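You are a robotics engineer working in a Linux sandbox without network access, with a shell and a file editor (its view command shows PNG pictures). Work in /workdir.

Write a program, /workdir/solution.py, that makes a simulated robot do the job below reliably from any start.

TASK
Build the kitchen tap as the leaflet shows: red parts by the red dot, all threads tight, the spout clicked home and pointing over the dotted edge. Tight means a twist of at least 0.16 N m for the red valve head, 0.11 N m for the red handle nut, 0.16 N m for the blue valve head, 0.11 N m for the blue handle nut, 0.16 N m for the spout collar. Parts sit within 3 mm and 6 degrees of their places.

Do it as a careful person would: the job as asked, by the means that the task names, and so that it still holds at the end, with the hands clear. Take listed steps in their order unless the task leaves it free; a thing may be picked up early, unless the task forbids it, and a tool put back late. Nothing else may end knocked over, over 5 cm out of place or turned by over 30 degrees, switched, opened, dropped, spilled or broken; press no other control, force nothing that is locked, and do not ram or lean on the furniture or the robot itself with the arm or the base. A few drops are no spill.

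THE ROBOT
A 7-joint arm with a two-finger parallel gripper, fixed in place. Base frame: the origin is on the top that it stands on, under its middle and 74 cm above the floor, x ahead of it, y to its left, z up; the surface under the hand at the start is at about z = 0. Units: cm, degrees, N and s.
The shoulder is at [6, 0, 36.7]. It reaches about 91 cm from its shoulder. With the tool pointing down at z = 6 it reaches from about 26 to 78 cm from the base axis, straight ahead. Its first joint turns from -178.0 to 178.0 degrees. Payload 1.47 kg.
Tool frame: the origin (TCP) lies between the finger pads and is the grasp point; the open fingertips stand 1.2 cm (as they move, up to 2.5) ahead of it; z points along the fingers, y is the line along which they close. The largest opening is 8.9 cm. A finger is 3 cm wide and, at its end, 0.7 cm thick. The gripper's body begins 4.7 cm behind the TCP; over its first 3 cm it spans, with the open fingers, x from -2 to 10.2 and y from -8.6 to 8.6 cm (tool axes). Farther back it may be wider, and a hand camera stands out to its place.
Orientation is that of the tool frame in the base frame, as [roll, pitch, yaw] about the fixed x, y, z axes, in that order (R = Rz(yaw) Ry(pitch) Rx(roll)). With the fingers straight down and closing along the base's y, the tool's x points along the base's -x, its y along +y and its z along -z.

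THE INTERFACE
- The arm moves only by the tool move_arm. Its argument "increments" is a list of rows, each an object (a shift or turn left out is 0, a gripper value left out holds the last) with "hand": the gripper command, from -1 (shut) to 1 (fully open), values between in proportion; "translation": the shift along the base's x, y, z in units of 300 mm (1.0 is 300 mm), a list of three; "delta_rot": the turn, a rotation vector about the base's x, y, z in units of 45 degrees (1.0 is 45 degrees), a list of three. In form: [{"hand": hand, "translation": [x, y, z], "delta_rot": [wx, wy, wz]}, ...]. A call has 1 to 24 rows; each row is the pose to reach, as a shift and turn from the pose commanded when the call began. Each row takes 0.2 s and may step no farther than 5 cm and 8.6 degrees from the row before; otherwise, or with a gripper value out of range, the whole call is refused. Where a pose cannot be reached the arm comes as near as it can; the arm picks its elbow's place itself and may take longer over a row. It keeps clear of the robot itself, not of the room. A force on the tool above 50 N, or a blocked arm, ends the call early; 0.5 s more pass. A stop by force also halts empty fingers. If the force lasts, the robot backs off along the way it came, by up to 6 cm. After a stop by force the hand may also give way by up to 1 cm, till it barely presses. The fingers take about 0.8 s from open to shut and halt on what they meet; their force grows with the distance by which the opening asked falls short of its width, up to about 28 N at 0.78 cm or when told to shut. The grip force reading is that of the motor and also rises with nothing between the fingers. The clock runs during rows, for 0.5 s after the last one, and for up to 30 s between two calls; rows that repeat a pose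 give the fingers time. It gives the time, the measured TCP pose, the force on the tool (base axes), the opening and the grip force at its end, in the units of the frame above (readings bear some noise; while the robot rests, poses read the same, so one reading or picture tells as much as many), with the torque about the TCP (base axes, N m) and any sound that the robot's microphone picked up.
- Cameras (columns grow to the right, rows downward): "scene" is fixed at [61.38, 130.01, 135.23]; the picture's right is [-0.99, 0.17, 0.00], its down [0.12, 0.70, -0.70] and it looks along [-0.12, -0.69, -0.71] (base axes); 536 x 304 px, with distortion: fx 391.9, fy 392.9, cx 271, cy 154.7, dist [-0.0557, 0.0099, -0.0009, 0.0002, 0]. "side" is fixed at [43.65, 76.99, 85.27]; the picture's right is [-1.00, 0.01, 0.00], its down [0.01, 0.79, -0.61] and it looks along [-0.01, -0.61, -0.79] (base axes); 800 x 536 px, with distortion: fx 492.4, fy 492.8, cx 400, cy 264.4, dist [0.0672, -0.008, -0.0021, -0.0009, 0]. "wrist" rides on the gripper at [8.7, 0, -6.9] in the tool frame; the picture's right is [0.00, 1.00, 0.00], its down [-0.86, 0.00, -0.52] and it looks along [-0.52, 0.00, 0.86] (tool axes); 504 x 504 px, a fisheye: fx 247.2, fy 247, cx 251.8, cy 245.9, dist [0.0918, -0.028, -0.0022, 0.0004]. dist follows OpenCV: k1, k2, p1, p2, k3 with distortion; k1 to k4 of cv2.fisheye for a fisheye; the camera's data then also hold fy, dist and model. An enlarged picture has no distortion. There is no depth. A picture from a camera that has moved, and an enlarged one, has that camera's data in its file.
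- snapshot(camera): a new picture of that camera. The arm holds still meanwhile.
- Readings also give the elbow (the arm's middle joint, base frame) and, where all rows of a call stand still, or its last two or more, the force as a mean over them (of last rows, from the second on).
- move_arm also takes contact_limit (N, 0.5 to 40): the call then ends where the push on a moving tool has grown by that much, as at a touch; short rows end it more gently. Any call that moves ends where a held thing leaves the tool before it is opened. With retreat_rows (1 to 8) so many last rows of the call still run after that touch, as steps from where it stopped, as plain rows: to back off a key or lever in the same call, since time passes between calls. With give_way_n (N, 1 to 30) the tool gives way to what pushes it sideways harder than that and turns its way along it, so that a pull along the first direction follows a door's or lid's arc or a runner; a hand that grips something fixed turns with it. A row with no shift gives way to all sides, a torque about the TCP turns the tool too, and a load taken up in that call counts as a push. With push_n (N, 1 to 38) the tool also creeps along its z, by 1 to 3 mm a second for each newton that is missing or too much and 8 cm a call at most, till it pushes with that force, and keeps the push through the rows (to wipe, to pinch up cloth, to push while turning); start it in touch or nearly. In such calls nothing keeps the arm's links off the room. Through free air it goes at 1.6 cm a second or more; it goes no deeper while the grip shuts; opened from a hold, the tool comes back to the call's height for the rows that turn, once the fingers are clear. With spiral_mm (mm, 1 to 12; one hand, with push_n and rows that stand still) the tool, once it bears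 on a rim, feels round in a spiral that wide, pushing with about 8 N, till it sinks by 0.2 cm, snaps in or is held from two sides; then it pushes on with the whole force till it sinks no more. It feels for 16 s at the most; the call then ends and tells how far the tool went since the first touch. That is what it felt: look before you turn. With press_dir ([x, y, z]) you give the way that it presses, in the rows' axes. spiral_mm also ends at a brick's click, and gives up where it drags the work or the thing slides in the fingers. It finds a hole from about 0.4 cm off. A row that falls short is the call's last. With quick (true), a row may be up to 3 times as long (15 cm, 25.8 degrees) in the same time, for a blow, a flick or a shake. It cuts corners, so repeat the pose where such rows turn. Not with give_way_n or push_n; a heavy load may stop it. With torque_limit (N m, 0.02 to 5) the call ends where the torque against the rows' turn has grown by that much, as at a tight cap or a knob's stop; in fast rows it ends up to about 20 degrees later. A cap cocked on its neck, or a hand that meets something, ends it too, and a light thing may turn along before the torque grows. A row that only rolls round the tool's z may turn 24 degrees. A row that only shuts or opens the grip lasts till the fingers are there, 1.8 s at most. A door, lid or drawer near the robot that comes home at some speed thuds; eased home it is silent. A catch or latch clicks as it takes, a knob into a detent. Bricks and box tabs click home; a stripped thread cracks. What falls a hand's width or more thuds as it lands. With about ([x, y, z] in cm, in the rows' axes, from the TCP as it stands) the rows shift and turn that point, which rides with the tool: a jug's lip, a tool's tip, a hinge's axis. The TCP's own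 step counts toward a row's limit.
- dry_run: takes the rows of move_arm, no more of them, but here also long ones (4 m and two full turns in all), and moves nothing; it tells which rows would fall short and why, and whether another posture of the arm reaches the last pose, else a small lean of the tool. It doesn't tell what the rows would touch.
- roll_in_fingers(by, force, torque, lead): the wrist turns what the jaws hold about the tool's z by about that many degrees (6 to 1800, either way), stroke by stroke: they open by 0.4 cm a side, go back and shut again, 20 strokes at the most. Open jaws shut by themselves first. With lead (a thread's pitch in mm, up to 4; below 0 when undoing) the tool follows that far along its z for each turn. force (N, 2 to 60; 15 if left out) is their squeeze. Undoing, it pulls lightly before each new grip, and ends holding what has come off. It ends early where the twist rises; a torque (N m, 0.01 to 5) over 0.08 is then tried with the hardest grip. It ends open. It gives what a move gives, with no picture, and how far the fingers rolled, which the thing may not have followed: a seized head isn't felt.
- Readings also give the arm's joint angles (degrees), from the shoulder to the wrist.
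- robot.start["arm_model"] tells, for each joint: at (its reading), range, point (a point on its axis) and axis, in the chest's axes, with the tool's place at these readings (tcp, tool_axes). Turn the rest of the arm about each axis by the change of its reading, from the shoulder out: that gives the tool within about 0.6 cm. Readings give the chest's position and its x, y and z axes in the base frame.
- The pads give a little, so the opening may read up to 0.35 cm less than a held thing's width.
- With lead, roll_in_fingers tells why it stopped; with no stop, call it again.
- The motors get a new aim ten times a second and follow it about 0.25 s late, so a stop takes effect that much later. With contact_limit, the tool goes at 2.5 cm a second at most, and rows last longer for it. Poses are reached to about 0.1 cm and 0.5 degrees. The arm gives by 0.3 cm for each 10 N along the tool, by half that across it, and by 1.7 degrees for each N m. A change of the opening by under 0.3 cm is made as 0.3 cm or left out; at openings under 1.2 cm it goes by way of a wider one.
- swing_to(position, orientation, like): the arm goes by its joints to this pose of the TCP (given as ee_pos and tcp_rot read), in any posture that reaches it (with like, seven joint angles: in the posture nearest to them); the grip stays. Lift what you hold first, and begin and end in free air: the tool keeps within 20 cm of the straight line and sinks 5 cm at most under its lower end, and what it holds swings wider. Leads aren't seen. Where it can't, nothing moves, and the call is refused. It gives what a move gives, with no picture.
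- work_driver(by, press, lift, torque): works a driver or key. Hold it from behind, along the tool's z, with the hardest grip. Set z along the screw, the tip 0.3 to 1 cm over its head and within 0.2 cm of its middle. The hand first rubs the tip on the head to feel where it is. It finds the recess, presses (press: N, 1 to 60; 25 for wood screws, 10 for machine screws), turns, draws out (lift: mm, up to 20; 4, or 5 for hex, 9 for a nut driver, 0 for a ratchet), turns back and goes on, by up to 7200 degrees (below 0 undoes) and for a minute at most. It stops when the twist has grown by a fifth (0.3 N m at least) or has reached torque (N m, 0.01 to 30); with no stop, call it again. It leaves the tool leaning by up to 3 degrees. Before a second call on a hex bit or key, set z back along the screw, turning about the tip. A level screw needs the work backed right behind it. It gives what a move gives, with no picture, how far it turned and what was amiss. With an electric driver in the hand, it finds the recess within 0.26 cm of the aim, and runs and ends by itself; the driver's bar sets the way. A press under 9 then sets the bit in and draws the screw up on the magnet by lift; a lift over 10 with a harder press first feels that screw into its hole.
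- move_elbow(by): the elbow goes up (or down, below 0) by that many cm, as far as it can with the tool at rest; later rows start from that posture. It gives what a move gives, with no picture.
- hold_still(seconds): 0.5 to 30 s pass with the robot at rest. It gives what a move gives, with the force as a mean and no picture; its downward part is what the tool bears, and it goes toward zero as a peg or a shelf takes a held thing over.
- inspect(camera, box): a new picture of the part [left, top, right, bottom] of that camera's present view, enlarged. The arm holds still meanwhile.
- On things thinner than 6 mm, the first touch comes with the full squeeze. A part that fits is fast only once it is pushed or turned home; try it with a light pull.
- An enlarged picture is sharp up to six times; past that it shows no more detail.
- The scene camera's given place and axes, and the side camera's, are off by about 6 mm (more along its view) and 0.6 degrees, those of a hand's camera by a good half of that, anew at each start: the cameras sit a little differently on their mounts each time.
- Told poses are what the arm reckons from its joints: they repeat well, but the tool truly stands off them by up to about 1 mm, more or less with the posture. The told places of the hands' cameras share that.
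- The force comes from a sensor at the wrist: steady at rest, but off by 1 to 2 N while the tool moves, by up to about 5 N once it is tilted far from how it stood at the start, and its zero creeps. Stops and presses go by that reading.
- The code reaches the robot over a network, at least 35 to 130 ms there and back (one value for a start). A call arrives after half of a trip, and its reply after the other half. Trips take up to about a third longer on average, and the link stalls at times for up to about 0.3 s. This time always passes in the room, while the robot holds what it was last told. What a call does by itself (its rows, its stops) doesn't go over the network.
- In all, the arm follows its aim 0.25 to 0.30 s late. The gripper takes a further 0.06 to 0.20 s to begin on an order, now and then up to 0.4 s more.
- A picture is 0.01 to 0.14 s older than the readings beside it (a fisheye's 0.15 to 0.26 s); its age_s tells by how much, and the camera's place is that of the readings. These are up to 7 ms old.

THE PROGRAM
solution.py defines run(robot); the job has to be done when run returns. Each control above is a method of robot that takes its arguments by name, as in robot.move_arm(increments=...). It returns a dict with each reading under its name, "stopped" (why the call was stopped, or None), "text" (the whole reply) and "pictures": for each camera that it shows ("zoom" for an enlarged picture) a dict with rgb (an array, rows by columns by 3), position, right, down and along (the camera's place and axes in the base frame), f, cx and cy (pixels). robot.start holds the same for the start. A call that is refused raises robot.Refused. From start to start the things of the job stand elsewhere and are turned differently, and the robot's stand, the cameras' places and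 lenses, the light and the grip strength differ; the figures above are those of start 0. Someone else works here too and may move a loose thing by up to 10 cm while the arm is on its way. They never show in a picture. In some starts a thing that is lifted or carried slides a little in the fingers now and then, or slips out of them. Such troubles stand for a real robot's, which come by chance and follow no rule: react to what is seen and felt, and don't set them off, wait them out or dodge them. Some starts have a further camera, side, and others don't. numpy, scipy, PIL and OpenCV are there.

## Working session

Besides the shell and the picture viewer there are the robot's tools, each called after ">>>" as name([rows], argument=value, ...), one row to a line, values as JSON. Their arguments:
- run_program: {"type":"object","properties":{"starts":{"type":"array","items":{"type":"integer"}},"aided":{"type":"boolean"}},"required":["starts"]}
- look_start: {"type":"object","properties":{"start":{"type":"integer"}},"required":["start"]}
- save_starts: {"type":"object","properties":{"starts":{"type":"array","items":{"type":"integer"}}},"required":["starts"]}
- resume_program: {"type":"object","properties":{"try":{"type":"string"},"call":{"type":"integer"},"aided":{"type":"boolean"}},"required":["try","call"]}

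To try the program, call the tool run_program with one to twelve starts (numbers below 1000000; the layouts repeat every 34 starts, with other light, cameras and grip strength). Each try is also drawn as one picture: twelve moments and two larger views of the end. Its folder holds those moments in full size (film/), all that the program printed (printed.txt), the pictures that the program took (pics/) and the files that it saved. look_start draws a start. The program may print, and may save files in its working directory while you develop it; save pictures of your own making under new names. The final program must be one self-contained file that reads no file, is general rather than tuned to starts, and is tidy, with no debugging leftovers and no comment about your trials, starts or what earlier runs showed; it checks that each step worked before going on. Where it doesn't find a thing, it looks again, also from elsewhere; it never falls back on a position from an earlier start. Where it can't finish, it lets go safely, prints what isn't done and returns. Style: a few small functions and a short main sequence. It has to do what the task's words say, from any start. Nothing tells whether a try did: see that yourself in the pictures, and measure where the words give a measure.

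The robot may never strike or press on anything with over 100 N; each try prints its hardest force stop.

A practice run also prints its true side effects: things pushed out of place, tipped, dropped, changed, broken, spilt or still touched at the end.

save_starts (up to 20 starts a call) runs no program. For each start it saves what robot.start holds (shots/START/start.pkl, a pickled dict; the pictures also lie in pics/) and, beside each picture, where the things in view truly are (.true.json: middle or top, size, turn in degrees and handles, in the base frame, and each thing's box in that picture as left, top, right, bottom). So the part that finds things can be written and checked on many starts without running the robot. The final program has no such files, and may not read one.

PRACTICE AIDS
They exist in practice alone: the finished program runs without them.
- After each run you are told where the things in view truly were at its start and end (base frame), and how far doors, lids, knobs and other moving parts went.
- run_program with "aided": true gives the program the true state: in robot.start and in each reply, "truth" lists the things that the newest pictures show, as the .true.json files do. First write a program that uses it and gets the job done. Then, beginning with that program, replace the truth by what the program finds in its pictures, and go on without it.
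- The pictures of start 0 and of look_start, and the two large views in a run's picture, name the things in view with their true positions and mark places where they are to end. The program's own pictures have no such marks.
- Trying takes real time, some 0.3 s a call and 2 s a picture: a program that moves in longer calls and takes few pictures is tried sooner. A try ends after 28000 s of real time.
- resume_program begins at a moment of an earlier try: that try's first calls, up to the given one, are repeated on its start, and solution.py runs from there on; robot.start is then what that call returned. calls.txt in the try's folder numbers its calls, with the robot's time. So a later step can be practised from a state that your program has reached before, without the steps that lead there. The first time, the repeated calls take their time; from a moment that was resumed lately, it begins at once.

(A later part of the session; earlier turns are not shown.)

```bash
cd /workdir && cat src/p4* 
```

```text
# ---------------------------------------------------------------- finding things

MAP_CELL, MAP_SIZE = 0.25, 560
ON_TABLE = (2, 2, 0.001, 0.001, 0.001, 5)


def top_view(view, image, frame):
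    """The picture as a map of the frame's x-y plane, and which cells of the map it shows."""
    plane = inverse(view.pose) @ frame @ shift(-FLAT * MAP_CELL * MAP_SIZE / 2)
    lens = np.array([[view.f, 0, view.centre[0]], [0, view.f, view.centre[1]], [0, 0, 1]])
    matrix = lens @ (plane[:3, [0, 1, 3]] * [MAP_CELL, MAP_CELL, 1])
    image, shown = (cv2.warpPerspective(source, matrix, (MAP_SIZE, MAP_SIZE), flags=cv2.WARP_INVERSE_MAP | 1)
                    for source in (image, cv2.erode(np.float32(view.clear), np.ones((9, 9)))))
    cells = np.arange(MAP_SIZE)
    ahead = matrix[2, 0] * cells + matrix[2, 1] * cells[:, None] + matrix[2, 2] > 0
    return image, (shown > 0.99) & ahead


def mosaic(views, measure, frame):
    """The mean of a measure of the pictures, as a map; nearer views count for more."""
    total, count = np.zeros((2, MAP_SIZE, MAP_SIZE), np.float32)
    for view in views:
        image, shown = top_view(view, measure(view), frame)
        total, count = total + image * shown / view.pixel, count + shown / view.pixel
    return np.float32(total / np.maximum(count, 1e-6))


def peaks(values, apart, count, least=0.0):
    """The places of a map's highest peaks."""
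    size = 2 * int(apart / MAP_CELL) + 1
    rows, columns = np.nonzero((values == cv2.dilate(values, np.ones((size, size)))) & (values > least))
    best = np.argsort(-values[rows, columns])[:count]
    return np.column_stack([(np.column_stack([columns[best], rows[best]]) - MAP_SIZE / 2) * MAP_CELL, best * 0])


def cell_of(place):
    return tuple(np.clip(np.round(place[..., 1::-1] / MAP_CELL + MAP_SIZE / 2), 0, MAP_SIZE - 1).astype(int).T)


def tints(view):
    logs = view.logs()
    return logs[..., 0] - logs[..., 1], logs[..., 1] - logs[..., 2]


def darker_wood(view):
    warm, yellow = tints(view)
    return np.clip((warm - 0.7 * yellow + 0.06) / 0.16, 0, 1) * np.clip(warm / 0.1 - 1, 0, 1)


def paper(view):
    warm, yellow = tints(view)
    return np.clip((0.6 - abs(warm + yellow)) / 0.4, 0, 1.3) * np.clip(view.logs()[..., 1] - 3.5, 0, 1)


def blue_cloth(view):
    return colours(view.logs())[BLUE]


def unrest(view):
    """High where edges run in all directions, which wood grain and shadows do not."""
    down, right = np.gradient(np.log(blur(np.float32(view.rgb), 0.1 / view.pixel) + 50), axis=(0, 1))
    xx, yy, xy = ((a * b).sum(-1) for a, b in ((right, right), (down, down), (right, down)))
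    scale = 1 / (xx + yy + (0.7 * view.pixel) ** 2)
    xx, yy, xy = (blur(product * scale, 0.8 / view.pixel) for product in (xx, yy, xy))
    return np.sqrt(np.maximum(xx + yy - np.hypot(xx - yy, 2 * xy), 0))


def tap_in(view):
    """The body's pose by its red and its blue dot, and how well it fits."""
    frame = shift([*view.eye[:2], DECK])
    logs, shown = top_view(view, view.logs(), frame)
    warm, yellow = logs[..., 0] - logs[..., 1], logs[..., 1] - logs[..., 2]
    shown = cv2.erode(np.uint8(shown), np.ones((9, 9)))
    reds, blues = (peaks((blur(tint, 1.5) - blur(tint, 5)) * shown, 2, 12, 0.01) + [*view.eye[:2], 0]
                   for tint in (warm - 0.5 * yellow, -warm - yellow))
    results = [(None, 0)]
    for red, blue in itertools.product(reds, blues):
        if abs(norm(red - blue) - 2 * DOT[0]) < 1.2:
            pose = shift((red + blue) / 2) @ turn(Z, heading(red - blue)) @ shift(-Y * DOT[1])
            pose, score = fit(SHAPES["deck"], pose, [view], (0.8, 0.4, 0.2), ON_TABLE)
            results.append((pose, score * view.shows(carry(pose, SHAPES["deck"].edges[:, :3])).mean()))
    return max(results, key=lambda result: result[1])


def patches(values, frame, half, count):
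    """Poses of the rectangles of this half size that stand out most from what lies before and beside them."""
    cells = grid(*[np.arange(-120, 121) * MAP_CELL] * 2, [0]).reshape(241, 241, 3).swapaxes(0, 1)
    best, spins = np.zeros((2, MAP_SIZE, MAP_SIZE), np.float32)
    for spin in range(-30, 31, 2):
        own = local(turn(Z, spin), cells)[..., :2]
        beyond = (abs(own) - half).max(-1)
        inner, outer = (beyond < 0) & (beyond > -2.5), (beyond > 0) & (beyond < 2.5) & (own[..., 1] > -half[1])
        score = cv2.filter2D(values, -1, np.float32(inner / inner.sum() - outer / outer.sum()))
        best, spins = np.maximum(best, score), np.where(score > best, spin, spins)
    return [frame @ shift(place) @ turn(Z, spins[cell_of(place)]) for place in peaks(best, 20, count, 0.2)]


def rise_of(name, tilt):
    """How far a part's middle lies over its lowest point."""
    return max(r * np.sin(np.radians(tilt)) - z * np.cos(np.radians(tilt)) for r, z, *_ in SHAPES[name].profile)


def lowest_of(thing):
    return thing.pose[2, 3] - rise_of(thing.name, tilt_of(thing.pose))


def lies_on_tap(thing):
    return thing.name != "spout" and lowest_of(thing) > DECK - 0.7


def resting(name, floors, tilts):
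    """The ways in which a part may stand, lean or lie over the origin, on floors of these heights."""
    poses = []
    for tilt in tilts:
        upright, flat = tilt % 180 == 0, rise_of(name, 0) < rise_of(name, 90)
        bearings = [0] if upright else range(0, 360, 45 if flat and tilt in KINDS[name].tilts else 15)
        spins = range(0, 90, 10 if upright else 23) if name == "handle" else [0]
        floor, bearing, spin = grid(list(floors), bearings, spins).T
        poses += [*shift(np.outer(floor + rise_of(name, tilt), Z)) @ turn(Z, bearing) @ turn(Y, tilt) @ turn(Z, spin)]
    return np.array(poses)


def refine(shape, pose, views, reach, swing):
    """The best pose within this reach and swing of the given one, and how well it fits."""
    spins = grid(*[np.linspace(-swing, swing, 5)] * 2, [0] if shape.round_about_z else [-swing / 2, 0, swing / 2])
    offsets = grid(*[np.linspace(-reach, reach, 9)] * 3)
    found = search(shape, pose @ turn(spins), offsets[norm(offsets) <= reach * 1.1], views, 1)
    return fit(shape, found[0][0], views, (0.15, 0.08, 0.05))


def views_of(points, views, count=3):
    """The sharpest few of the views that show the points, from directions well apart if there are such."""
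    showing = [view for view in views if view.shows(points).mean() > 0.85]
    for least in (9, 3):
        chosen = []
        for view in sorted(showing, key=lambda view: norm(view.eye - points[0]) / view.f):
            if all(angle_between(view.eye - points[0], other.eye - points[0]) > least for other in chosen):
                chosen.append(view)
        if len(chosen) > 1:
            break
    return chosen[:count]


def evidence(thing, by_chance=0.1):
    """A large outline is less likely than a small one to fit by chance, and flat parts seldom lie on their side."""
    size = norm(SHAPES[thing.name].walls[:, [2, 6]]).max()
    unusual = tilt_of(thing.pose) > 60 and thing.name != "spout" and rise_of(thing.name, 0) < rise_of(thing.name, 90)
    return (thing.score * (0.8 if unusual else 1) - by_chance) * np.sqrt(size)


def overlaps(thing, obstacles):
    """Whether the middle of the thing lies in or close to an obstacle."""
    balls = thing.balls()
    return (distances(obstacles, balls[:, :3]) < 0.4 * balls[:, 3]).any()


def pierces(thing, obstacles):
    """Whether the outside of the thing reaches well into an obstacle."""
    cores = [box(pose, np.maximum(half - 0.3, 0), max(corner - 0.3, 0)) for pose, half, corner in obstacles]
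    return (distances(cores, thing.hull()[:, :3]) == 0).any()


def spout_in(views, boards):
    """The spout, standing in its block on one of the boards."""
    stems = []
    for board, offset in itertools.product(boards, grid(*[np.arange(-12, 13, 3)] * 2, [-SHAPES["spout"].foot])):
        pose = board @ shift(offset)
        near = views_of(place_of(pose) + np.outer([-9, -4, 1, 6], Z), views, 4)
        stems += [(*search(SHAPES["stem"], pose[None], disc(2.1, 0.15), near, 1)[0], near)] if len(near) > 1 else []
    found = [spout_at(place_of(pose), 0.75, near) for pose, _, near in sorted(stems, key=lambda stem: -stem[1])[:16]]
    return max(found, key=lambda thing: thing.score, default=None)


def spout_at(place, reach, views):
    """The spout, standing with its bow at about this place; its weight makes it lean a little towards its outlet."""
    spin, lean = grid(np.arange(0, 360, 3), [0, 2]).T
    found = search(SHAPES["spout"], shift(place) @ turn(Z, spin) @ turn(Y, lean), disc(reach, 0.15), views, 2)
    fits = [fit(SHAPES["spout"], pose, views, (0.5, 0.3, 0.15, 0.08, 0.05), (1, 1, 0.1, 2, 2, 10)) for pose, _ in found]
    return Thing("spout", *max(fits, key=lambda result: result[1]))


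def streaks(view):
    """High where the picture is full of fine edges, as along a chrome tube."""
    slope = norm(norm(np.stack(np.gradient(view.logs(), axis=(0, 1)), -1)))
    return np.float32(saturate(slope * 0.02 / view.pixel))


def spout_lying(views, frame):
    """The spout, fallen on its side: first by its shape in a map of the table, then in the pictures."""
    values, found = mosaic(views, streaks, frame), []
    cells = grid(*[np.arange(-70, 71) * MAP_CELL] * 2, [0]).reshape(141, 141, 3).swapaxes(0, 1)
    for face, bearing in itertools.product((90, -90), range(0, 360, 6)):
        pose = turn(Z, bearing) @ turn(X, face) @ shift(-X * 5)
        apart = distances(Thing("spout", pose).obstacles(), cells)
        on, beside = apart == 0, (apart > 0.6) & (apart < 2)
        scores = cv2.filter2D(values, -1, np.float32(on / on.sum() - beside / beside.sum()))
        found += [(scores[cell_of(place)], frame @ shift(place) @ pose) for place in peaks(scores, 10, 2)]
    guesses = []
    for _, pose in sorted(found, key=lambda result: -result[0]):
        if len(guesses) < 6 and all(norm(carry(pose - other, SPOUT_MARKS)).max() > 3.5 for other in guesses):
            guesses.append(pose)
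    near = [(pose, views_of(carry(pose, SPOUT_MARKS), views)) for pose in guesses]
    say('lying', [round(float(s), 2) for s, p in sorted(found, key=lambda r: -r[0]) if any(p is g for g in guesses)])  #D
    return max((spout_near(pose, some, 1) for pose, some in near if len(some) > 1), key=lambda thing: thing.score, default=None)


def spout_near(pose, views, doubt):
    """The spout, lying about as given; the doubt is 1 if its height and tilt are unknown."""
    middle = shift([3, 0, -2])
    for share in (doubt, doubt / 3):
        spins = grid(*[np.linspace(-1, 1, count) * most for count, most in ((9, 24), (5, 6), (7, 24))])
        rises = shift(np.outer(np.linspace(-1.5, 1.5 + 1.5 * (share == 1), 7) * share, Z))
        poses = (rises[:, None] @ pose @ middle @ turn(spins * share) @ inverse(middle)).reshape(-1, 4, 4)
        pose = search(SHAPES["spout"], poses, disc(0.4 + share, 0.2), views, 1)[0][0]
    return Thing("spout", *fit(SHAPES["spout"], pose, views, (0.3, 0.15, 0.08, 0.05), (1, 1, 1, 5, 5, 5)))


def spout_in_hand(view, pose):
    """How the spout has swung between the fingers, by the two thin dark seals at its foot, and how clear they are."""
    swing, sway = grid(np.arange(-12, 12, 0.1), np.arange(-2.4, 2.5, 0.15)).T
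    pivot = shift(Z * 1.5)
    poses = pivot @ turn(unit(np.cross(Y, axis_of(pose))), sway) @ turn(Y, swing) @ inverse(pivot) @ pose
    arc = turn(Z, heading(local(pose, view.eye)) + np.arange(-60, 61, 6))[:, :3, 0] * 0.85
    lower, between, upper, over = (view.sample(carry(poses, arc + Z * (LOWER_SEAL + 0.3 * k))).mean(-1) for k in range(4))
    scores = np.minimum(saturate(np.minimum(between, over) - upper).mean(-1), saturate(between - lower).mean(-1))
    return poses[scores.argmax()], scores.max()


STAND = [box(shift([-0.5, 4.25, 8.5]), (13.7, 17.45, 1.5)), box(shift([-0.5, 4.25, 5]), (13.2, 13, 5)),
         cylinder(shift(X * 6), 7, 10, 40), cylinder(shift([-10, 17, 0]), 5, 10, 100)]


class Bench:
    """What is known of the table: the tap, the fixtures round it, and the parts."""

    def __init__(self, tap):
        self.tap, self.boards, self.rails = tap, [], []
        self.holder, self.block = None, None  # how the spout stands in its block, and the block
        self.loose, self.doubtful, self.fitted = [], [], []
        self.strays = set()  # the names of parts that may have fallen, and may lean anywhere
        self.floors = [box(tap @ shift([0, 1.14, DECK / 2]), (13.5, 6, DECK / 2))]
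        self.fixtures, self.surveys, self.put_down = list(STAND), 0, []
        for side in (BLUE_SIDE, MIDDLE, RED_SIDE):
            self.fixtures += [cylinder(self.socket(side), 1.45, DECK, 7), cylinder(self.socket(side), 1.15, 7, MOUTH)]

    def socket(self, side):
        return self.tap @ shift(X * side * SOCKET_PITCH)

    def seat(self, name, side):
        return self.socket(side) @ shift(Z * (KINDS[name].seat - SHAPES[name].foot)) @ turn(Z, 90)

    def obstacles(self, without=None):
        things = [thing for thing in self.loose + self.fitted if thing is not without]
        return self.floors + self.rails + self.fixtures + obstacles_of(things)

    def wanted(self):
        """How many of each part are not yet on the tap."""
        if any(t.pose[2, 3] < 0 for t in self.fitted): return collections.Counter([n for n, _ in LEAFLET[len(self.fitted):]] + [t.name for t in self.fitted if t.pose[2, 3] < 0])  #D
        return collections.Counter(name for name, _ in LEAFLET[len(self.fitted):])

    def floor_heights(self, points):
        heights = np.zeros(len(points))
        for pose, half, _ in self.floors + self.rails:
            over = (abs(local(pose, points)) < half)[:, :2].all(1)
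            heights[over] = np.maximum(heights[over], pose[2, 3] + half[2])
        return heights

    def restings(self, name, place):
        """The poses that a part may have over this place."""
        kind, floors = KINDS[name], set(self.floor_heights(place + disc(3.5, 0.5)).round(1))
        floors |= {2.0} if BOARD[2] in floors and not self.rails else set()
        poses = [resting(name, floors, kind.tilts)]
        if name in self.strays:
            perches = {floor + rise for floor in floors for rise in (0, 0.6, 1.2)}
            poses += [resting(name, perches, range(0, 90 if name == "gasket" else 181, 15))]
            if any(norm((place - place_of(self.socket(side)))[:2]) < 2.5 for side in SIDES):
                poses += [resting(name, np.arange(kind.seat, kind.entry + 0.4, 0.4), (0, 12, 24, 36))]
        return shift(place * FLAT) @ np.concatenate(poses)

    def clash(self, thing, other):
        """Whether two things cannot both be there; a stray may lean on another part or hang over it."""
        apart = norm(place_of(thing.pose - other.pose))
        twins = thing.kind is other.kind and apart < 0.7 * thing.kind.bulk[0][0]
        if apart > 7 or twins:
            return twins
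        strays = [(a, b) for a, b in ((thing, other), (other, thing)) if a.name in self.strays and a not in self.fitted]
        if strays:
            return all(pierces(a, b.obstacles()) for a, b in strays)
        return overlaps(thing, other.obstacles()) or overlaps(other, thing.obstacles())

    def has_room(self, thing):
        collides = pierces if thing.name in self.strays else overlaps
        return not (collides(thing, self.fixtures) or any(self.clash(thing, other) for other in self.fitted))

    def recognise(self, place, views, reach=2.2):
        """Which of the missing parts may lie at about this place."""
        guesses = []
        for name in sorted(self.wanted().keys() - {"spout"}):
            found = search(SHAPES[name], self.restings(name, place), disc(reach, 0.16), views, 40 if name in self.strays else 2)
            guesses += itertools.islice(filter(self.has_room, (Thing(name, *guess) for guess in found)), 2)
        things = []
        for guess in sorted(guesses, key=lambda guess: -evidence(guess, 0.3))[:4]:
            if guess.score > 0.42:
                thing = Thing(guess.name, *refine(SHAPES[guess.name], guess.pose, views, 0.5, 8))
                things += [thing] if abs(lowest_of(thing) - lowest_of(guess)) < 0.6 and self.has_room(thing) else []
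        return things

    def add_fixtures(self, views):
        """Finds the boards and the leaflet; tells whether all are there."""
        level = self.tap @ shift(Z * BOARD[2])
        boards = [fit(SHAPES["board"], pose, views, (0.4, 0.2, 0.1), ON_TABLE)[0]
                  for pose in patches(mosaic(views, darker_wood, level), level, BOARD[:2], 2)]
        feet = [foot for foot in patches(mosaic(views, paper, self.tap), self.tap, (21, 1.25), 5)
                if local(self.tap, place_of(foot))[1] < 0]
        sheets = [fit(SHAPES["leaflet"], foot @ shift(Y * 1.25), views, (1, 0.5, 0.25, 0.1), ON_TABLE) for foot in feet]
        say('sheets', [(place_of(inverse(self.tap) @ p)[:2], round(s, 2)) for p, s in sheets])  #D
        sheet, score = max(sheets, key=lambda result: result[1], default=(None, 0))
        if score < 0.18 or len(boards) < 2:
            return False
        wall = self.tap @ shift([0, local(self.tap, place_of(sheet))[1] - 30, 50])
        self.boards = boards
        self.floors += [box(board @ shift(-Z * BOARD[2] / 2), BOARD * [1, 1, 0.5], 1.5) for board in boards]
        self.fixtures += [box(sheet @ LEAFLET_LEAN @ shift([0, -1, 15]), (21.5, 1.5, 15.5)), box(wall, (100, 10, 50)),
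                          box(sheet @ shift([0, -10, 2]), (21.5, 8, 2)), box(sheet @ shift([0, -14, 8]), (21.5, 4, 8))]
        return True

    def add_spout(self, views):
        """Finds the spout and the block that it stands in; tells whether they are there."""
        spout = spout_in(views, self.boards)
        say('spout', spout.score)  #D
        if spout is None or spout.score < 0.3:
            return False
        block = shift(place_of(spout.pose @ shift(Z * -12)) * FLAT + Z * 3) @ turn(Z, heading(spout.pose[:3, 0]))
        self.fixtures = [fixture for fixture in self.fixtures if fixture is not self.block]
        self.holder, self.block = spout.pose, box(block, (2.3, 2.3, 1.7))
        self.fixtures.append(self.block)
        self.loose.append(spout)
        return True

    def named(self, name):
        return [thing for thing in self.loose if thing.name == name]

    def find_rails(self):
        """Gaskets that lie above a board lie on a rail along it."""
        rails = []
        for board in self.boards:
            places = [local(board, place_of(thing.pose)) for thing in self.named("gasket")]
            across = [place[1] for place in places if (abs(place[:2]) < BOARD[:2]).all() and place[2] > 0.5]
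            rails += [box(board @ shift([0, np.median(across), 0.4]), (11.7, 0.55, 0.4))] if across else []
        return rails

    def restless_places(self, views):
        """Places where something may lie, the likeliest first; a stray may also lie on the tap."""
        level = self.tap @ shift(Z * 1.5)
        interest = mosaic(views, unrest, level) * (blur(mosaic(views, blue_cloth, level), 10) < 0.25)
        cells = grid(np.arange(-56, 56, 0.5), np.arange(-24, 44, 0.5), [0])
        places = carry(level, cells[np.argsort(-interest[cell_of(cells)])[:len(cells) // 2]])
        places = places[(distances(self.fixtures, places) > 0.7) & (distances(self.fixtures, places + Z * 6) > 0)]
        deck = carry(self.tap, grid(np.arange(-12, 13, 3), [-3, 0, 3, 6], [DECK]))
        return np.vstack([deck, places]) if self.strays & self.wanted().keys() else places

    def list_parts(self, views):
        """Works through the restless places till all parts are surely found."""
        places, guesses, sure = self.restless_places(views), [], []
        spout, on_deck = self.named("spout"), (places[:, 2] > 3).sum()
        for count in range(-on_deck, 80):
            if len(places) == 0 or (len(sure) == self.wanted().total() and count > 2 * len(sure) + 4):
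                break
            near = views_of(places[0] + disc(2.5, 2.5), views)
            guesses += self.recognise(places[0], near) if len(near) > 1 else []
            self.loose = spout + self.likeliest(guesses)
            sure = [thing for thing in self.loose if evidence(thing) > 0.24]
            places = places[(norm(places - places[0]) > 2.3) & (distances(obstacles_of(sure), places) > 0.8)]
        self.rails = self.rails or self.find_rails()
        self.doubtful = [guess for guess in sorted(guesses, key=lambda guess: -evidence(guess))
                         if evidence(guess) > 0.05 and not any(self.clash(guess, thing) for thing in sure)]
        say('places', count, [(t.name, local(self.tap, place_of(t.pose)).round(1).tolist(), int(tilt_of(t.pose)), round(t.score, 2)) for t in self.loose])  #D

    def likeliest(self, guesses):
        """The best of the guesses that go together, no more of a kind than the leaflet has."""
        wanted, chosen = self.wanted(), []
        for guess in sorted(guesses, key=lambda guess: -evidence(guess)):
            if wanted[guess.name] > 0 and evidence(guess) > 0.1 and not any(self.clash(guess, other) for other in chosen):
                wanted[guess.name] -= 1
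                chosen.append(guess)
        return chosen

    def note(self, thing):
        """Lists a thing, and strikes out what cannot be there as well."""
        self.loose = [other for other in self.loose
                      if other is not thing and (other.name == "spout" or not self.clash(thing, other))] + [thing]
```

```bash
cd /workdir && cat src/p5* src/p6*
```

```text
# ---------------------------------------------------------------- the arm and the room it needs

FOOT, SHOULDER_JOINT = X * 6, np.array([6, 0, 36.7])
DOWN = turn(X, 180)
WIDEST = 8.9
HANDY, HIGH = 38, 38  # a reach at which the arm turns freely, and a height above everything on the table


def fingertip(opening):
    """How far the fingertips stand ahead of the TCP."""
    return np.sqrt(5.5 ** 2 - ((opening - 1.9) / 2) ** 2) - 2.98


def hand_balls(opening):
    """Balls that fill the fingers, the hand and the wrist, with a margin that grows towards the wrist."""
    pad, tip = opening / 2, fingertip(opening)
    half = np.vstack([
        grid(np.linspace(-1.5, 1.5, 7), [pad + 0.05], [tip], [0.01]), grid([-1.5, 0, 1.5], [pad + 0.7], [tip], [0.01]),
        grid([-0.85, 0.85], [pad + 0.65], [tip - 0.8], [0.65]),
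        grid([-0.8, 0.8], [pad + 0.95], [tip - 1.8, tip - 3], [1]),
        grid([-0.5, 0.5], [pad + 1.7], [tip - 4.4], [1.5]),
        grid([0], [pad + 2.4], [-3.9], [1.9]), grid([0], [pad / 2 + 4.4], [-6.5], [2.4]),
        grid([-0.3, 2], [1.2, 3.7], [-6.7], [2.1]), grid([0.8], [2.5], [-9, -12], [3.6]),
        grid([-4.9], [1.2], [-9.5, -11.7], [2.5]), grid([6], [0.5], [-7.8, -10.5], [2]),
        grid([9.3], [0.5], [-7.8], [2.2]), grid([0], [0], [-16, -21], [6]), grid([0], [0], [-30], [10])])
    return np.vstack([half, (half * [1, -1, 1, 1])[half[:, 1] > 0]])


def polar(pose):
    """Reach, bearing and height from the arm's foot, the tool's lean (two figures) and its twist."""
    out = place_of(pose) - FOOT
    own = turn(Z, -heading(out)) @ pose @ DOWN
    lean = unit(np.cross(Z, axis_of(own))) * tilt_of(own)[..., None]
    twist = heading((turn(-lean) @ own)[..., :3, 0])
    return np.stack([norm(out[..., :2]), heading(out), out[..., 2], lean[..., 0], lean[..., 1], twist], -1)


def from_polar(rows):
    reach, bearing, height, _, _, twist = rows.T
    out = shift(np.outer(reach, X) + np.outer(height, Z))
    return shift(FOOT) @ turn(Z, bearing) @ out @ turn(rows[:, 3:] * [1, 1, 0]) @ turn(Z, twist) @ DOWN


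def high_pose(reach, bearing, twist):
    return from_polar(np.array([[reach, bearing, HIGH, 0, 0, twist]]))[0]


def effort(poses):
    """How awkward each pose is for the arm; infinite where it is surely out of reach."""
    axis = axis_of(poses)
    back = place_of(poses) - 24.7 * axis - SHOULDER_JOINT
    wrist = back - 7.6 * unit(np.cross(axis, np.cross(back * FLAT, Z) * -1))
    near, span = norm(back[..., :2]), norm(wrist)
    _, _, _, aside, inward, twist = np.moveaxis(polar(poses), -1, 0)
    cost = (np.maximum(23 - near, 0) / 2.5) ** 2 + (np.maximum(span - 61, 0) / 2) ** 2
    cost += (twist / 130) ** 4 + (twist / 200) ** 2 + (aside / 45) ** 2 + (inward / 55) ** 2
    in_reach = (near > 17) & (span > 13.8) & (span < 65.5) & (abs(twist) < 165) & (np.hypot(aside, inward) < 66)
    return np.where(in_reach, cost, np.inf)


def line(start, end, step=4.5):
    """Poses along the straight way, without the start."""
    way, spin = place_of(end) - place_of(start), turn_between(start, end)
    count = int(max(norm(way) / step, norm(spin) / min(8, 4 * step))) + 1
    return np.array([shift(way * k / count) @ turned(start, spin * k / count) for k in range(1, count + 1)])


def arch(start, end, height, reach=None):
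    """Poses along the way up to this height, round the arm's foot (at this reach, if one is given) and down."""
    corners = np.repeat([polar(start), polar(end)], 3, 0)
    corners[1:5, 2] = np.maximum(corners[1:5, 2], height)
    corners[2:4, 0] = reach or corners[2:4, 0]
    rows = []
    for a, b in zip(corners[:-1], corners[1:]):
        out, bearing, rise, *lean, twist = b - a
        length = norm(np.array([out, rise, np.radians(bearing) * max(a[0], b[0])]))
        angle = np.hypot(norm(np.array(lean)), abs(bearing + twist)) + 0.3 * min(abs(bearing), abs(twist))
        count = int(max(length / 4, angle / 6.5) + 0.99)
        rows += [a + (b - a) * k / count for k in range(1, count + 1)] + [b] * (count > 0)
    return from_polar(np.array(rows + [corners[-1]]))


def thinned(poses, count):
    """So many of the poses, without those that lie most nearly on the way between their neighbours."""
    marks = carry(poses, np.array([Z * 0, Z * -15, X * 10])).reshape(len(poses), -1)
    kept = np.arange(len(poses))
    while len(kept) > count:
        steps = norm(np.diff(marks[kept], axis=0))
        kept = np.delete(kept, 1 + (steps[:-1] + steps[1:] - norm(marks[kept[2:]] - marks[kept[:-2]])).argmin())
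    return poses[kept]


def backed(pose, distance):
    return pose @ shift(-Z * distance)


def free_way(start, end, obstacles, balls, reach=None):
    """The lowest way that keeps clear of the obstacles, and over things that may have been moved; else None."""
    ends = gaps(obstacles, np.array([start, end]), balls).min(0)
    margin, best = np.minimum(ends - 0.1, 1.5), (1.4, None)
    heights = range(HIGH if end[2, 3] > HIGH - 0.1 else 10, 50, 3)
    for height, before, after in sorted(itertools.product(heights, (0, 6, 12), (0, 6, 12)), key=sum):
        first, last = backed(start, before), backed(end, after)
        middle = arch(first, last, height, reach)
        way = np.concatenate([line(start, first)[:before], middle, line(last, end)[:after]])
        corners = np.concatenate([[start], way])
        between = shift(np.diff(place_of(corners), axis=0) / 2) @ corners[:-1]
        low = (carry(middle, balls[:, :3])[..., 2] - balls[:, 3]).min(1) < 8
        aside = [norm((place_of(middle) - place_of(pose))[:, :2]) > 3 for pose in (first, last)]
        lack = (margin - gaps(obstacles, np.concatenate([way, between]), balls)).max() + (low & aside[0] & aside[1]).any()
        lack += 0.7 * np.isinf(effort(middle)).any()
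        if lack <= 0:
            return way
        best = min(best, (lack, way), key=lambda option: option[0])
    return best[1]


def free_ways(start, end, obstacles, balls):
    """The direct way, then one that turns at a handy reach."""
    for reach in (None, HANDY):
        way = free_way(start, end, obstacles, balls, reach)
        if way is not None:
            yield way


class Arm:
    """The robot's controls in terms of poses. What it holds is kept as a thing in the tool's frame."""

    def __init__(self, robot):
        self.robot, self.asked, self.mount, self.held = robot, WIDEST, np.eye(4), None
        self.note(robot.start)
        self.aim = self.pose
        self.lens = robot.start["pictures"]["wrist"]
        self.camera = inverse(self.pose) @ View(self.lens, 1, self.mount).pose

    def note(self, reply):
        self.reply, self.opening, self.force = reply, reply["opening"], np.array(reply["force"])
        self.pose = shift(reply["ee_pos"])
        self.pose[:3, :3] = Rotation.from_euler("xyz", reply["tcp_rot"], degrees=True).as_matrix()

    def rows(self, poses):
        return [{"hand": float(np.clip(2 * self.asked / WIDEST - 1, -1, 1)),
                 "translation": ((place_of(pose) - place_of(self.aim)) / 30).tolist(),
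                 "delta_rot": (turn_between(self.aim, pose) / 45).tolist()} for pose in poses]

    def follow(self, poses, **limits):
        """Moves through the poses; tells whether the arm got through them."""
        for first in range(0, len(poses), 24):
            part = poses[first:first + 24]
            self.note(self.robot.move_arm(increments=self.rows(part), **limits))
            short = self.reply["stopped"] or "out of reach" in self.reply["text"]
            self.aim = self.pose if short else part[-1]
            if short:
                say('    short', self.reply['stopped'], extra(self.reply)) if not limits else 0  #D
                return False
        return True

    def can_follow(self, way):
        """Whether a dry run gets along these poses."""
        try:
            reply = self.robot.dry_run(increments=self.rows(thinned(np.concatenate([[self.aim], way]), 25)[1:]))
        except self.robot.Refused:
            say('    dry refused')  #D
            return False
        say('    dry', self.reply['joint angles'], polar(way[-1]).round(), str(reply["would fall short"])[:150]) if "would fall short" in reply else 0  #D
        return "would fall short" not in reply

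    def balls(self):
        return np.vstack([hand_balls(self.opening), *([self.held.hull()] if self.held else [])])

    def way_to(self, pose, obstacles):
        """A free way that a dry run bears out, or None."""
        return next(filter(self.can_follow, free_ways(self.aim, pose, obstacles, self.balls())), None)

    def go(self, pose, step=4.5, **limits):
        """Moves straight; a stop for a part that comes away from open fingers is no reason to stay."""
        arrived = self.follow(line(self.aim, pose, step), **limits)
        if not self.held and "left the tool" in (self.reply["stopped"] or ""):
            return self.follow(line(self.aim, pose, step), **limits)
        return arrived

    def feel_to(self, pose):
        """Moves slowly; tells whether it got there without a touch."""
        return self.go(pose, 0.35, contact_limit=4)

    def travel(self, pose, obstacles, way=None):
        """Goes to the pose by the given or a free way; if there is none from here, by way of the usual posture."""
        way = self.way_to(pose, obstacles) if way is None else way
        if way is None:
            self.rise(*polar(pose)[[0, 1, 5]], obstacles)
            way = self.way_to(pose, obstacles)
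        if way is None or not self.follow(way):
            self.settle()
            raise Trouble("the arm did not get there")
        if abs(self.reply["joint angles"][2]) > 25:
            self.note(self.robot.move_elbow(by=30))
        self.settle()

    def rise(self, reach, bearing, twist, obstacles):
        """Takes the hand to a place above everything on the table, and the arm to its usual posture."""
        bearing = np.clip(bearing, -140, 100)
        pose = high_pose(np.clip(reach, 32, 60), bearing, np.clip(twist, -90, 90))
        way = self.way_to(pose, obstacles)
        if way is None or not self.follow(way):
            self.back_out(obstacles)
            self.swing([pose, high_pose(HANDY + 7, polar(self.aim)[1], 0), high_pose(HANDY + 7, bearing, 0)])
            way = self.way_to(pose, obstacles)
            if way is None or not self.follow(way):
                raise Trouble("the arm did not get above the table")
        if self.is_wound():
            self.swing([pose])
        self.settle()

    def back_out(self, obstacles):
        """Gains height step by step, whichever way the arm can, before it goes by its joints."""
        balls = self.balls()
        for _ in range(8):
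            if (carry(self.aim, balls[:, :3])[:, 2] - balls[:, 3]).min() > 25:
                return
            reach, bearing = polar(self.aim)[:2]
            out = turn(Z, bearing)[:3, 0] * np.clip((45 - reach) / 2, -5, 5)
            margin = np.minimum(gaps(obstacles, self.aim, balls) - 0.1, 0.5)
            ways = [line(self.aim, shift(step) @ self.aim, 1.5)
                    for step in (out + Z * 5, Z * 5, -5 * axis_of(self.aim), out + Z, out * 2)]
            way = next((way for way in ways if (gaps(obstacles, way, balls) > margin).all() and self.can_follow(way)), None)
            if way is None or not self.follow(way):
                break
        if self.pose[2, 3] < 18:
            raise Trouble("the arm did not get above the table")

    def trim(self, pose):
        """Takes out what is left of the way to a pose that the arm was sent to."""
        for _ in range(2):
            if norm(place_of(pose - self.pose)) > 0.04 or norm(turn_between(self.pose, pose)) > 0.3:
                self.go(pose @ inverse(self.pose) @ self.aim)

    def is_wound(self):
        """Whether the elbow hangs aside, or the wrist has turned over."""
        _, _, elbow, _, wrist, bend, _ = self.reply["joint angles"]
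        return abs(elbow) > 25 or abs(wrist) > 70 or bend < 10

    def swing(self, poses):
        """Goes by the joints to the first high pose that it can, with the elbow up and the wrist straight."""
        for pose in poses:
            _, bearing, _, _, _, twist = polar(pose)
            angles = Rotation.from_matrix(pose[:3, :3]).as_euler("xyz", True)
            say('  swing from', self.reply['joint angles'])  #D
            with contextlib.suppress(self.robot.Refused):
                self.note(self.robot.swing_to(position=place_of(pose).tolist(), orientation=angles.tolist(),
                                              like=[bearing, -10, 0, 120, 0, 70, -twist]))
                self.aim = self.pose
                say('  swung to', self.reply['joint angles'], self.reply['stopped'])  #D
                return

    def is_holding(self):
        return self.opening > 0.2 and self.reply["grasp_force"] > 3

    def settle(self):
        self.note(self.robot.hold_still(seconds=0.5))

    def set_opening(self, opening):
        if opening != self.asked:
            self.asked = opening
            self.follow([self.aim])

    def unwind(self):
        """Rolls the wrist back towards the middle of its range."""
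        angle = -self.reply["joint angles"][6]
        self.follow(self.aim @ turn(Z, np.linspace(0, angle, int(abs(angle) / 20) + 2)[1:]))

    def sees(self, poses, target, within):
        """Whether, from these poses, the target lies near the picture's middle and not below the fingers."""
        camera = poses @ self.camera
        seen = np.einsum("...i,...ij", target - place_of(camera), camera[..., :3, :3])
        off = angle_between(seen, Z)
        return (off < within) & (off * unit(seen[..., :2])[..., 1] < within / 3.5)

    def look(self, target, radius):
        """An enlarged picture of a ball round the target."""
        seen = local(self.pose @ self.camera, target)
        off = np.radians(angle_between(seen, Z))
        middle = unit(seen[:2]) * off * (1 + self.lens["dist"][0] * off ** 2 + self.lens["dist"][1] * off ** 4)
        middle = middle * self.lens["f"] + [self.lens["cx"], self.lens["cy"]]
        half = max(42, self.lens["f"] * np.arctan(radius / norm(seen)))
        size = np.array(self.lens["rgb"].shape[1::-1])
        middle = np.clip(middle, half, size - half)
        reply = self.robot.inspect(camera="wrist", box=[int(v) for v in (*(middle - half), *(middle + half))])
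        balls = hand_balls(self.opening)
        hand = np.column_stack([carry(self.pose, balls[:, :3]), balls[:, 3]])[balls[:, 2] > -7]
        return View(reply["pictures"]["zoom"], norm(seen), self.mount, hand)


# ---------------------------------------------------------------- looking round

STATIONS = np.array([(-52, 6, 0), (-40, 21, 0), (-36, -5, 0), (-19, 3, 0), (0, 0, 0), (19, 3, 0), (36, -5, 0),
                     (38, 24, 0), (52, 6, 0)])


def measure_tap(arm, tap):
    """Fits the tap, and how the camera truly sits on the hand, to close pictures from many sides."""
    decks, sockets, bench = [], [], Bench(tap)
    arm.rise(*polar(tap)[:2], 0, STAND)
    for over, twist, lean, distance in ((MIDDLE, 0, 0, 25), (BLUE_SIDE, -85, 15, 24), (RED_SIDE, -60, -10, 14),
                                        (MIDDLE, 0, -10, 13), (BLUE_SIDE, 60, -10, 14), (RED_SIDE, 85, 15, 24)):
        pose = turn(Z, polar(bench.socket(over))[1] + twist) @ turn(Y, lean) @ DOWN
        eye = place_of(bench.socket(over)) + Z * MOUTH - pose[:3, :3] @ [-0.35, 0, 0.94] * distance
        pose = shift(eye - place_of(pose @ arm.camera)) @ pose
        way = arm.way_to(pose, bench.obstacles())
        if way is not None:
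            arm.travel(pose, bench.obstacles(), way)
            arm.settle()
            decks.append(arm.look(place_of(tap) + Z * DECK, 15))
            tops = [place_of(bench.socket(side)) + Z * SHOULDER for side in SIDES]
            sockets += [arm.look(top, 4.5) for top in tops if angle_between(top - eye, axis_of(pose @ arm.camera)) < 55]
    if len(decks) < 4:
        raise Trouble("the tap cannot be seen from all sides")
    tap, _ = fit(SHAPES["deck"], tap, decks, (1, 0.7, 0.4, 0.2, 0.15), ON_TABLE, True)
    for view in sockets:
        view.pose = view.told @ inverse(decks[0].told) @ decks[0].pose
    tap, score = fit(SHAPES["sockets"], tap, sockets, (0.2, 0.15, 0.1, 0.06, 0.04, 0.04), ON_TABLE, True)
    say('tap', place_of(tap), heading(tap[:3, 0]), score, len(decks), len(sockets), 'mount', place_of(inverse(sockets[0].told) @ sockets[0].pose), turn_between(np.eye(4), inverse(sockets[0].told) @ sockets[0].pose))  #D
    import pickle; pickle.dump([[dict(pose=v.told, f=v.f, centre=v.centre, pixel=v.pixel, jpg=cv2.imencode('.png', v.rgb)[1], clear=np.packbits(v.clear)) for v in vs] for vs in (decks, sockets)] + [tap], open('cal.pkl', 'wb'))  #D
    return tap, inverse(sockets[0].told) @ sockets[0].pose, score


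def find_tap(arm):
    for reach, bearing in itertools.product((38, 55, 30), (0, 35, -35, 70, -70, 110, -110)):
        try:
            arm.rise(reach, bearing, 0, STAND)
            tap, score = tap_in(arm.look(place_of(arm.pose) * FLAT, 26))
            say('tap seen', score)  #D
            if score > 0.28:
                tap, mount, score = measure_tap(arm, tap)
                if score > 0.35:
                    arm.mount = mount
                    return tap
        except Trouble as trouble:
            print("Looking on for the tap:", trouble)
    raise Trouble("the tap's body is nowhere to be seen")


def overview(arm, bench, targets):
    """Pictures of the targets (place and radius) from a row of viewpoints, which differ from one time to the next."""
    along, across, twist = ((0, 3, 0), (8, 14, 25), (-8, -4, -25))[bench.surveys % 3]
    bench.surveys += 1
    stations = carry(bench.tap, STATIONS + [along, across, 0])
    stations = stations[np.argsort(heading(stations - FOOT) * -np.sign(polar(arm.pose)[1] or 1))]
    views = []
    for station in stations:
        arm.rise(norm(station - FOOT) + 2, heading(station - FOOT), twist, bench.obstacles())
        views += [arm.look(place, radius) for place, radius in targets if arm.sees(arm.pose, place, 50)]
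    return views


def survey(arm, bench):
    """Looks over the whole table and lists the loose parts anew."""
    tiles = [(place, 18) for place in carry(bench.tap, grid([-40, -14, 14, 40], [-4, 22], [0]))]
    sides = [(place, 21) for place in carry(bench.tap, grid([-32, 32], [5], [10]))]
    arm.set_opening(WIDEST)
    for _ in range(3):
        views = overview(arm, bench, tiles + ([] if bench.named("spout") else sides))
        keep_views(views, bench)  #D
        if (bench.boards or bench.add_fixtures(views)) and (bench.named("spout") or bench.add_spout(views)):
            return bench.list_parts(views)
    raise Trouble("the boards, the leaflet and the spout are not all to be seen")


def viewpoints(arm, target, distance, slant, obstacles):
    """Handy poses with a free view of the target from about this distance and slant, the best first."""
    reach, bearing = polar(shift(target))[:2]
    rows = grid(reach + np.arange(-20, 13, 4), bearing + np.degrees(np.arange(-12, 13, 4) / max(reach, 25)),
                target[2] + distance + np.array([-9, -5, 0, 6]), [0], [-15, 0, 15], [-80, -40, 0, 40, 80])
    poses = from_polar(rows[rows[:, 0] > 10])
    rays = place_of(poses @ arm.camera) - target
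    cost = effort(poses) + ((norm(rays) - distance) / 4) ** 2 + ((angle_between(rays, Z) - slant) / 15) ** 2
    cost += abs(polar(poses)[:, 5]) / 60
    order = np.argsort(np.where(arm.sees(poses, target, 35), cost, np.inf))[:500]
    poses, rays = poses[order[cost[order] < 30]], rays[order[cost[order] < 30]]
    sight = distances(obstacles, target + unit(rays)[:, None] * np.arange(4, 26)[:, None]).min(1) > 1.2
    clear = (gaps(obstacles, poses, hand_balls(WIDEST)).min(1) > 1.5) & arm.sees(poses, target, 35)
    return [*poses[clear & sight], *poses[clear & ~sight]]


def close_views(arm, bench, thing, count=2):
    """Pictures of a thing from different sides; the spout's bow must show in them."""
    target, radius = place_of(thing.pose), 5.5
    if thing.name == "spout":
        target, radius = carry(thing.pose, np.array([[4, 0, -2]]))[0], 12
    if arm.is_wound():
        arm.rise(*polar(shift(target))[:2], 0, bench.obstacles())
    arm.set_opening(WIDEST)
    views, tried = [], []
    for pose in viewpoints(arm, target, 14 + radius, (20, 28, 38)[bench.surveys % 3], bench.obstacles(thing)):
        ray = place_of(pose @ arm.camera) - target
        if len(views) == count or len(tried) > 12:
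            break
        if (gaps(thing.obstacles(), pose, hand_balls(WIDEST)).min() > 1.5
                and (thing.name != "spout" or abs(unit(ray) @ thing.pose[:3, 1]) > 0.33)
                and all(angle_between(ray, view.eye - target) > 35 for view in views)
                and all(norm(place_of(pose - other)) > 5 for other in tried)):
            tried.append(pose)
            way = arm.way_to(pose, bench.obstacles())
            if way is not None:
                arm.travel(pose, bench.obstacles(), way)
                views.append(arm.look(target, radius))
    if len(views) < 2:
        arm.rise(*polar(shift(target))[:2], 0, bench.obstacles())
        raise Trouble(f"the {thing.name} cannot be seen from close by")
    return views


def bed(bench, thing, views):
    """Takes a nearly upright part to stand flat on its floor, if the pictures bear that out."""
    shape, pose = SHAPES[thing.name], aligned(thing.pose, Z)
    pose[2, 3] = bench.floor_heights(place_of(pose)[None])[0] - shape.foot
    if thing.name != "spout" and tilt_of(thing.pose) < 30 and abs(pose[2, 3] - thing.pose[2, 3]) < 0.7:
        pose, score = fit(shape, pose, views, (0.15, 0.08, 0.05), (1, 1, 0.02, 0.001, 0.001, 10))
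        say('  bedded', tilt_of(thing.pose), place_of(pose - thing.pose), thing.score, score)  #D
        thing.pose = pose if score > 0.75 * thing.score or pose[2, 3] > thing.pose[2, 3] else thing.pose


def confirms(seen, thing):
    """Whether what is seen is much what was clearly seen there before."""
    return (seen.name == thing.name and thing.score > 0.3 and norm(place_of(seen.pose - thing.pose)) < 0.8
            and angle_between(axis_of(seen.pose), axis_of(thing.pose)) < 10)


def examine(arm, bench, thing):
    """Looks closely at where a thing is thought to be, and notes what is there. Gives the pictures."""
    thing.failures += 1
    views = close_views(arm, bench, thing)
    if thing.name == "spout":
        found = [spout_at(place_of(thing.pose), 1.5, views)]
    else:
        found = bench.recognise(place_of(thing.pose), views)
    best = max(found, key=evidence, default=None)
    say('  examined', thing.name, local(bench.tap, place_of(thing.pose)), [(t.name, round(t.score, 2), int(tilt_of(t.pose)), round(norm(place_of(t.pose - thing.pose)), 2)) for t in found])  #D
    keep(views, best or thing)  #D
    bench.doubtful = [guess for guess in bench.doubtful if norm(place_of(guess.pose - thing.pose)) > 2]
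    if best is None or best.score < (0.32 if lies_on_tap(best) else 0.15 if confirms(best, thing) else 0.25):
        bench.loose.remove(thing)
    else:
        thing.name, thing.pose, thing.score = best.name, best.pose, best.score
        bed(bench, thing, views)
        bench.note(thing)
    return views


def candidates(bench, name):
    """What may be a part of this name: what is listed as one, above all on the tap, then a few doubtful guesses."""
    yield from sorted(bench.named(name), key=lambda thing: (thing.failures - 3 * lies_on_tap(thing), -thing.score))
    for _ in range(3):
        for guess in [guess for guess in bench.doubtful if guess.name == name][:1]:
            bench.loose += [guess] if guess not in bench.loose else []
            yield guess


def find(arm, bench, name):
    """A loose part of this name, with close pictures of it. Looks over the table again if need be."""
    for attempt in range(5):
        if attempt:
            print(f"Looking for the {name} again")
            bench.strays |= {name} if attempt > 1 else set()
            survey(arm, bench)
        for thing in candidates(bench, name):
            views = examine(arm, bench, thing) if thing in bench.loose else None
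            if thing in bench.named(name):
                return thing, views
    raise Lost(f"the {name} is nowhere to be seen")
```

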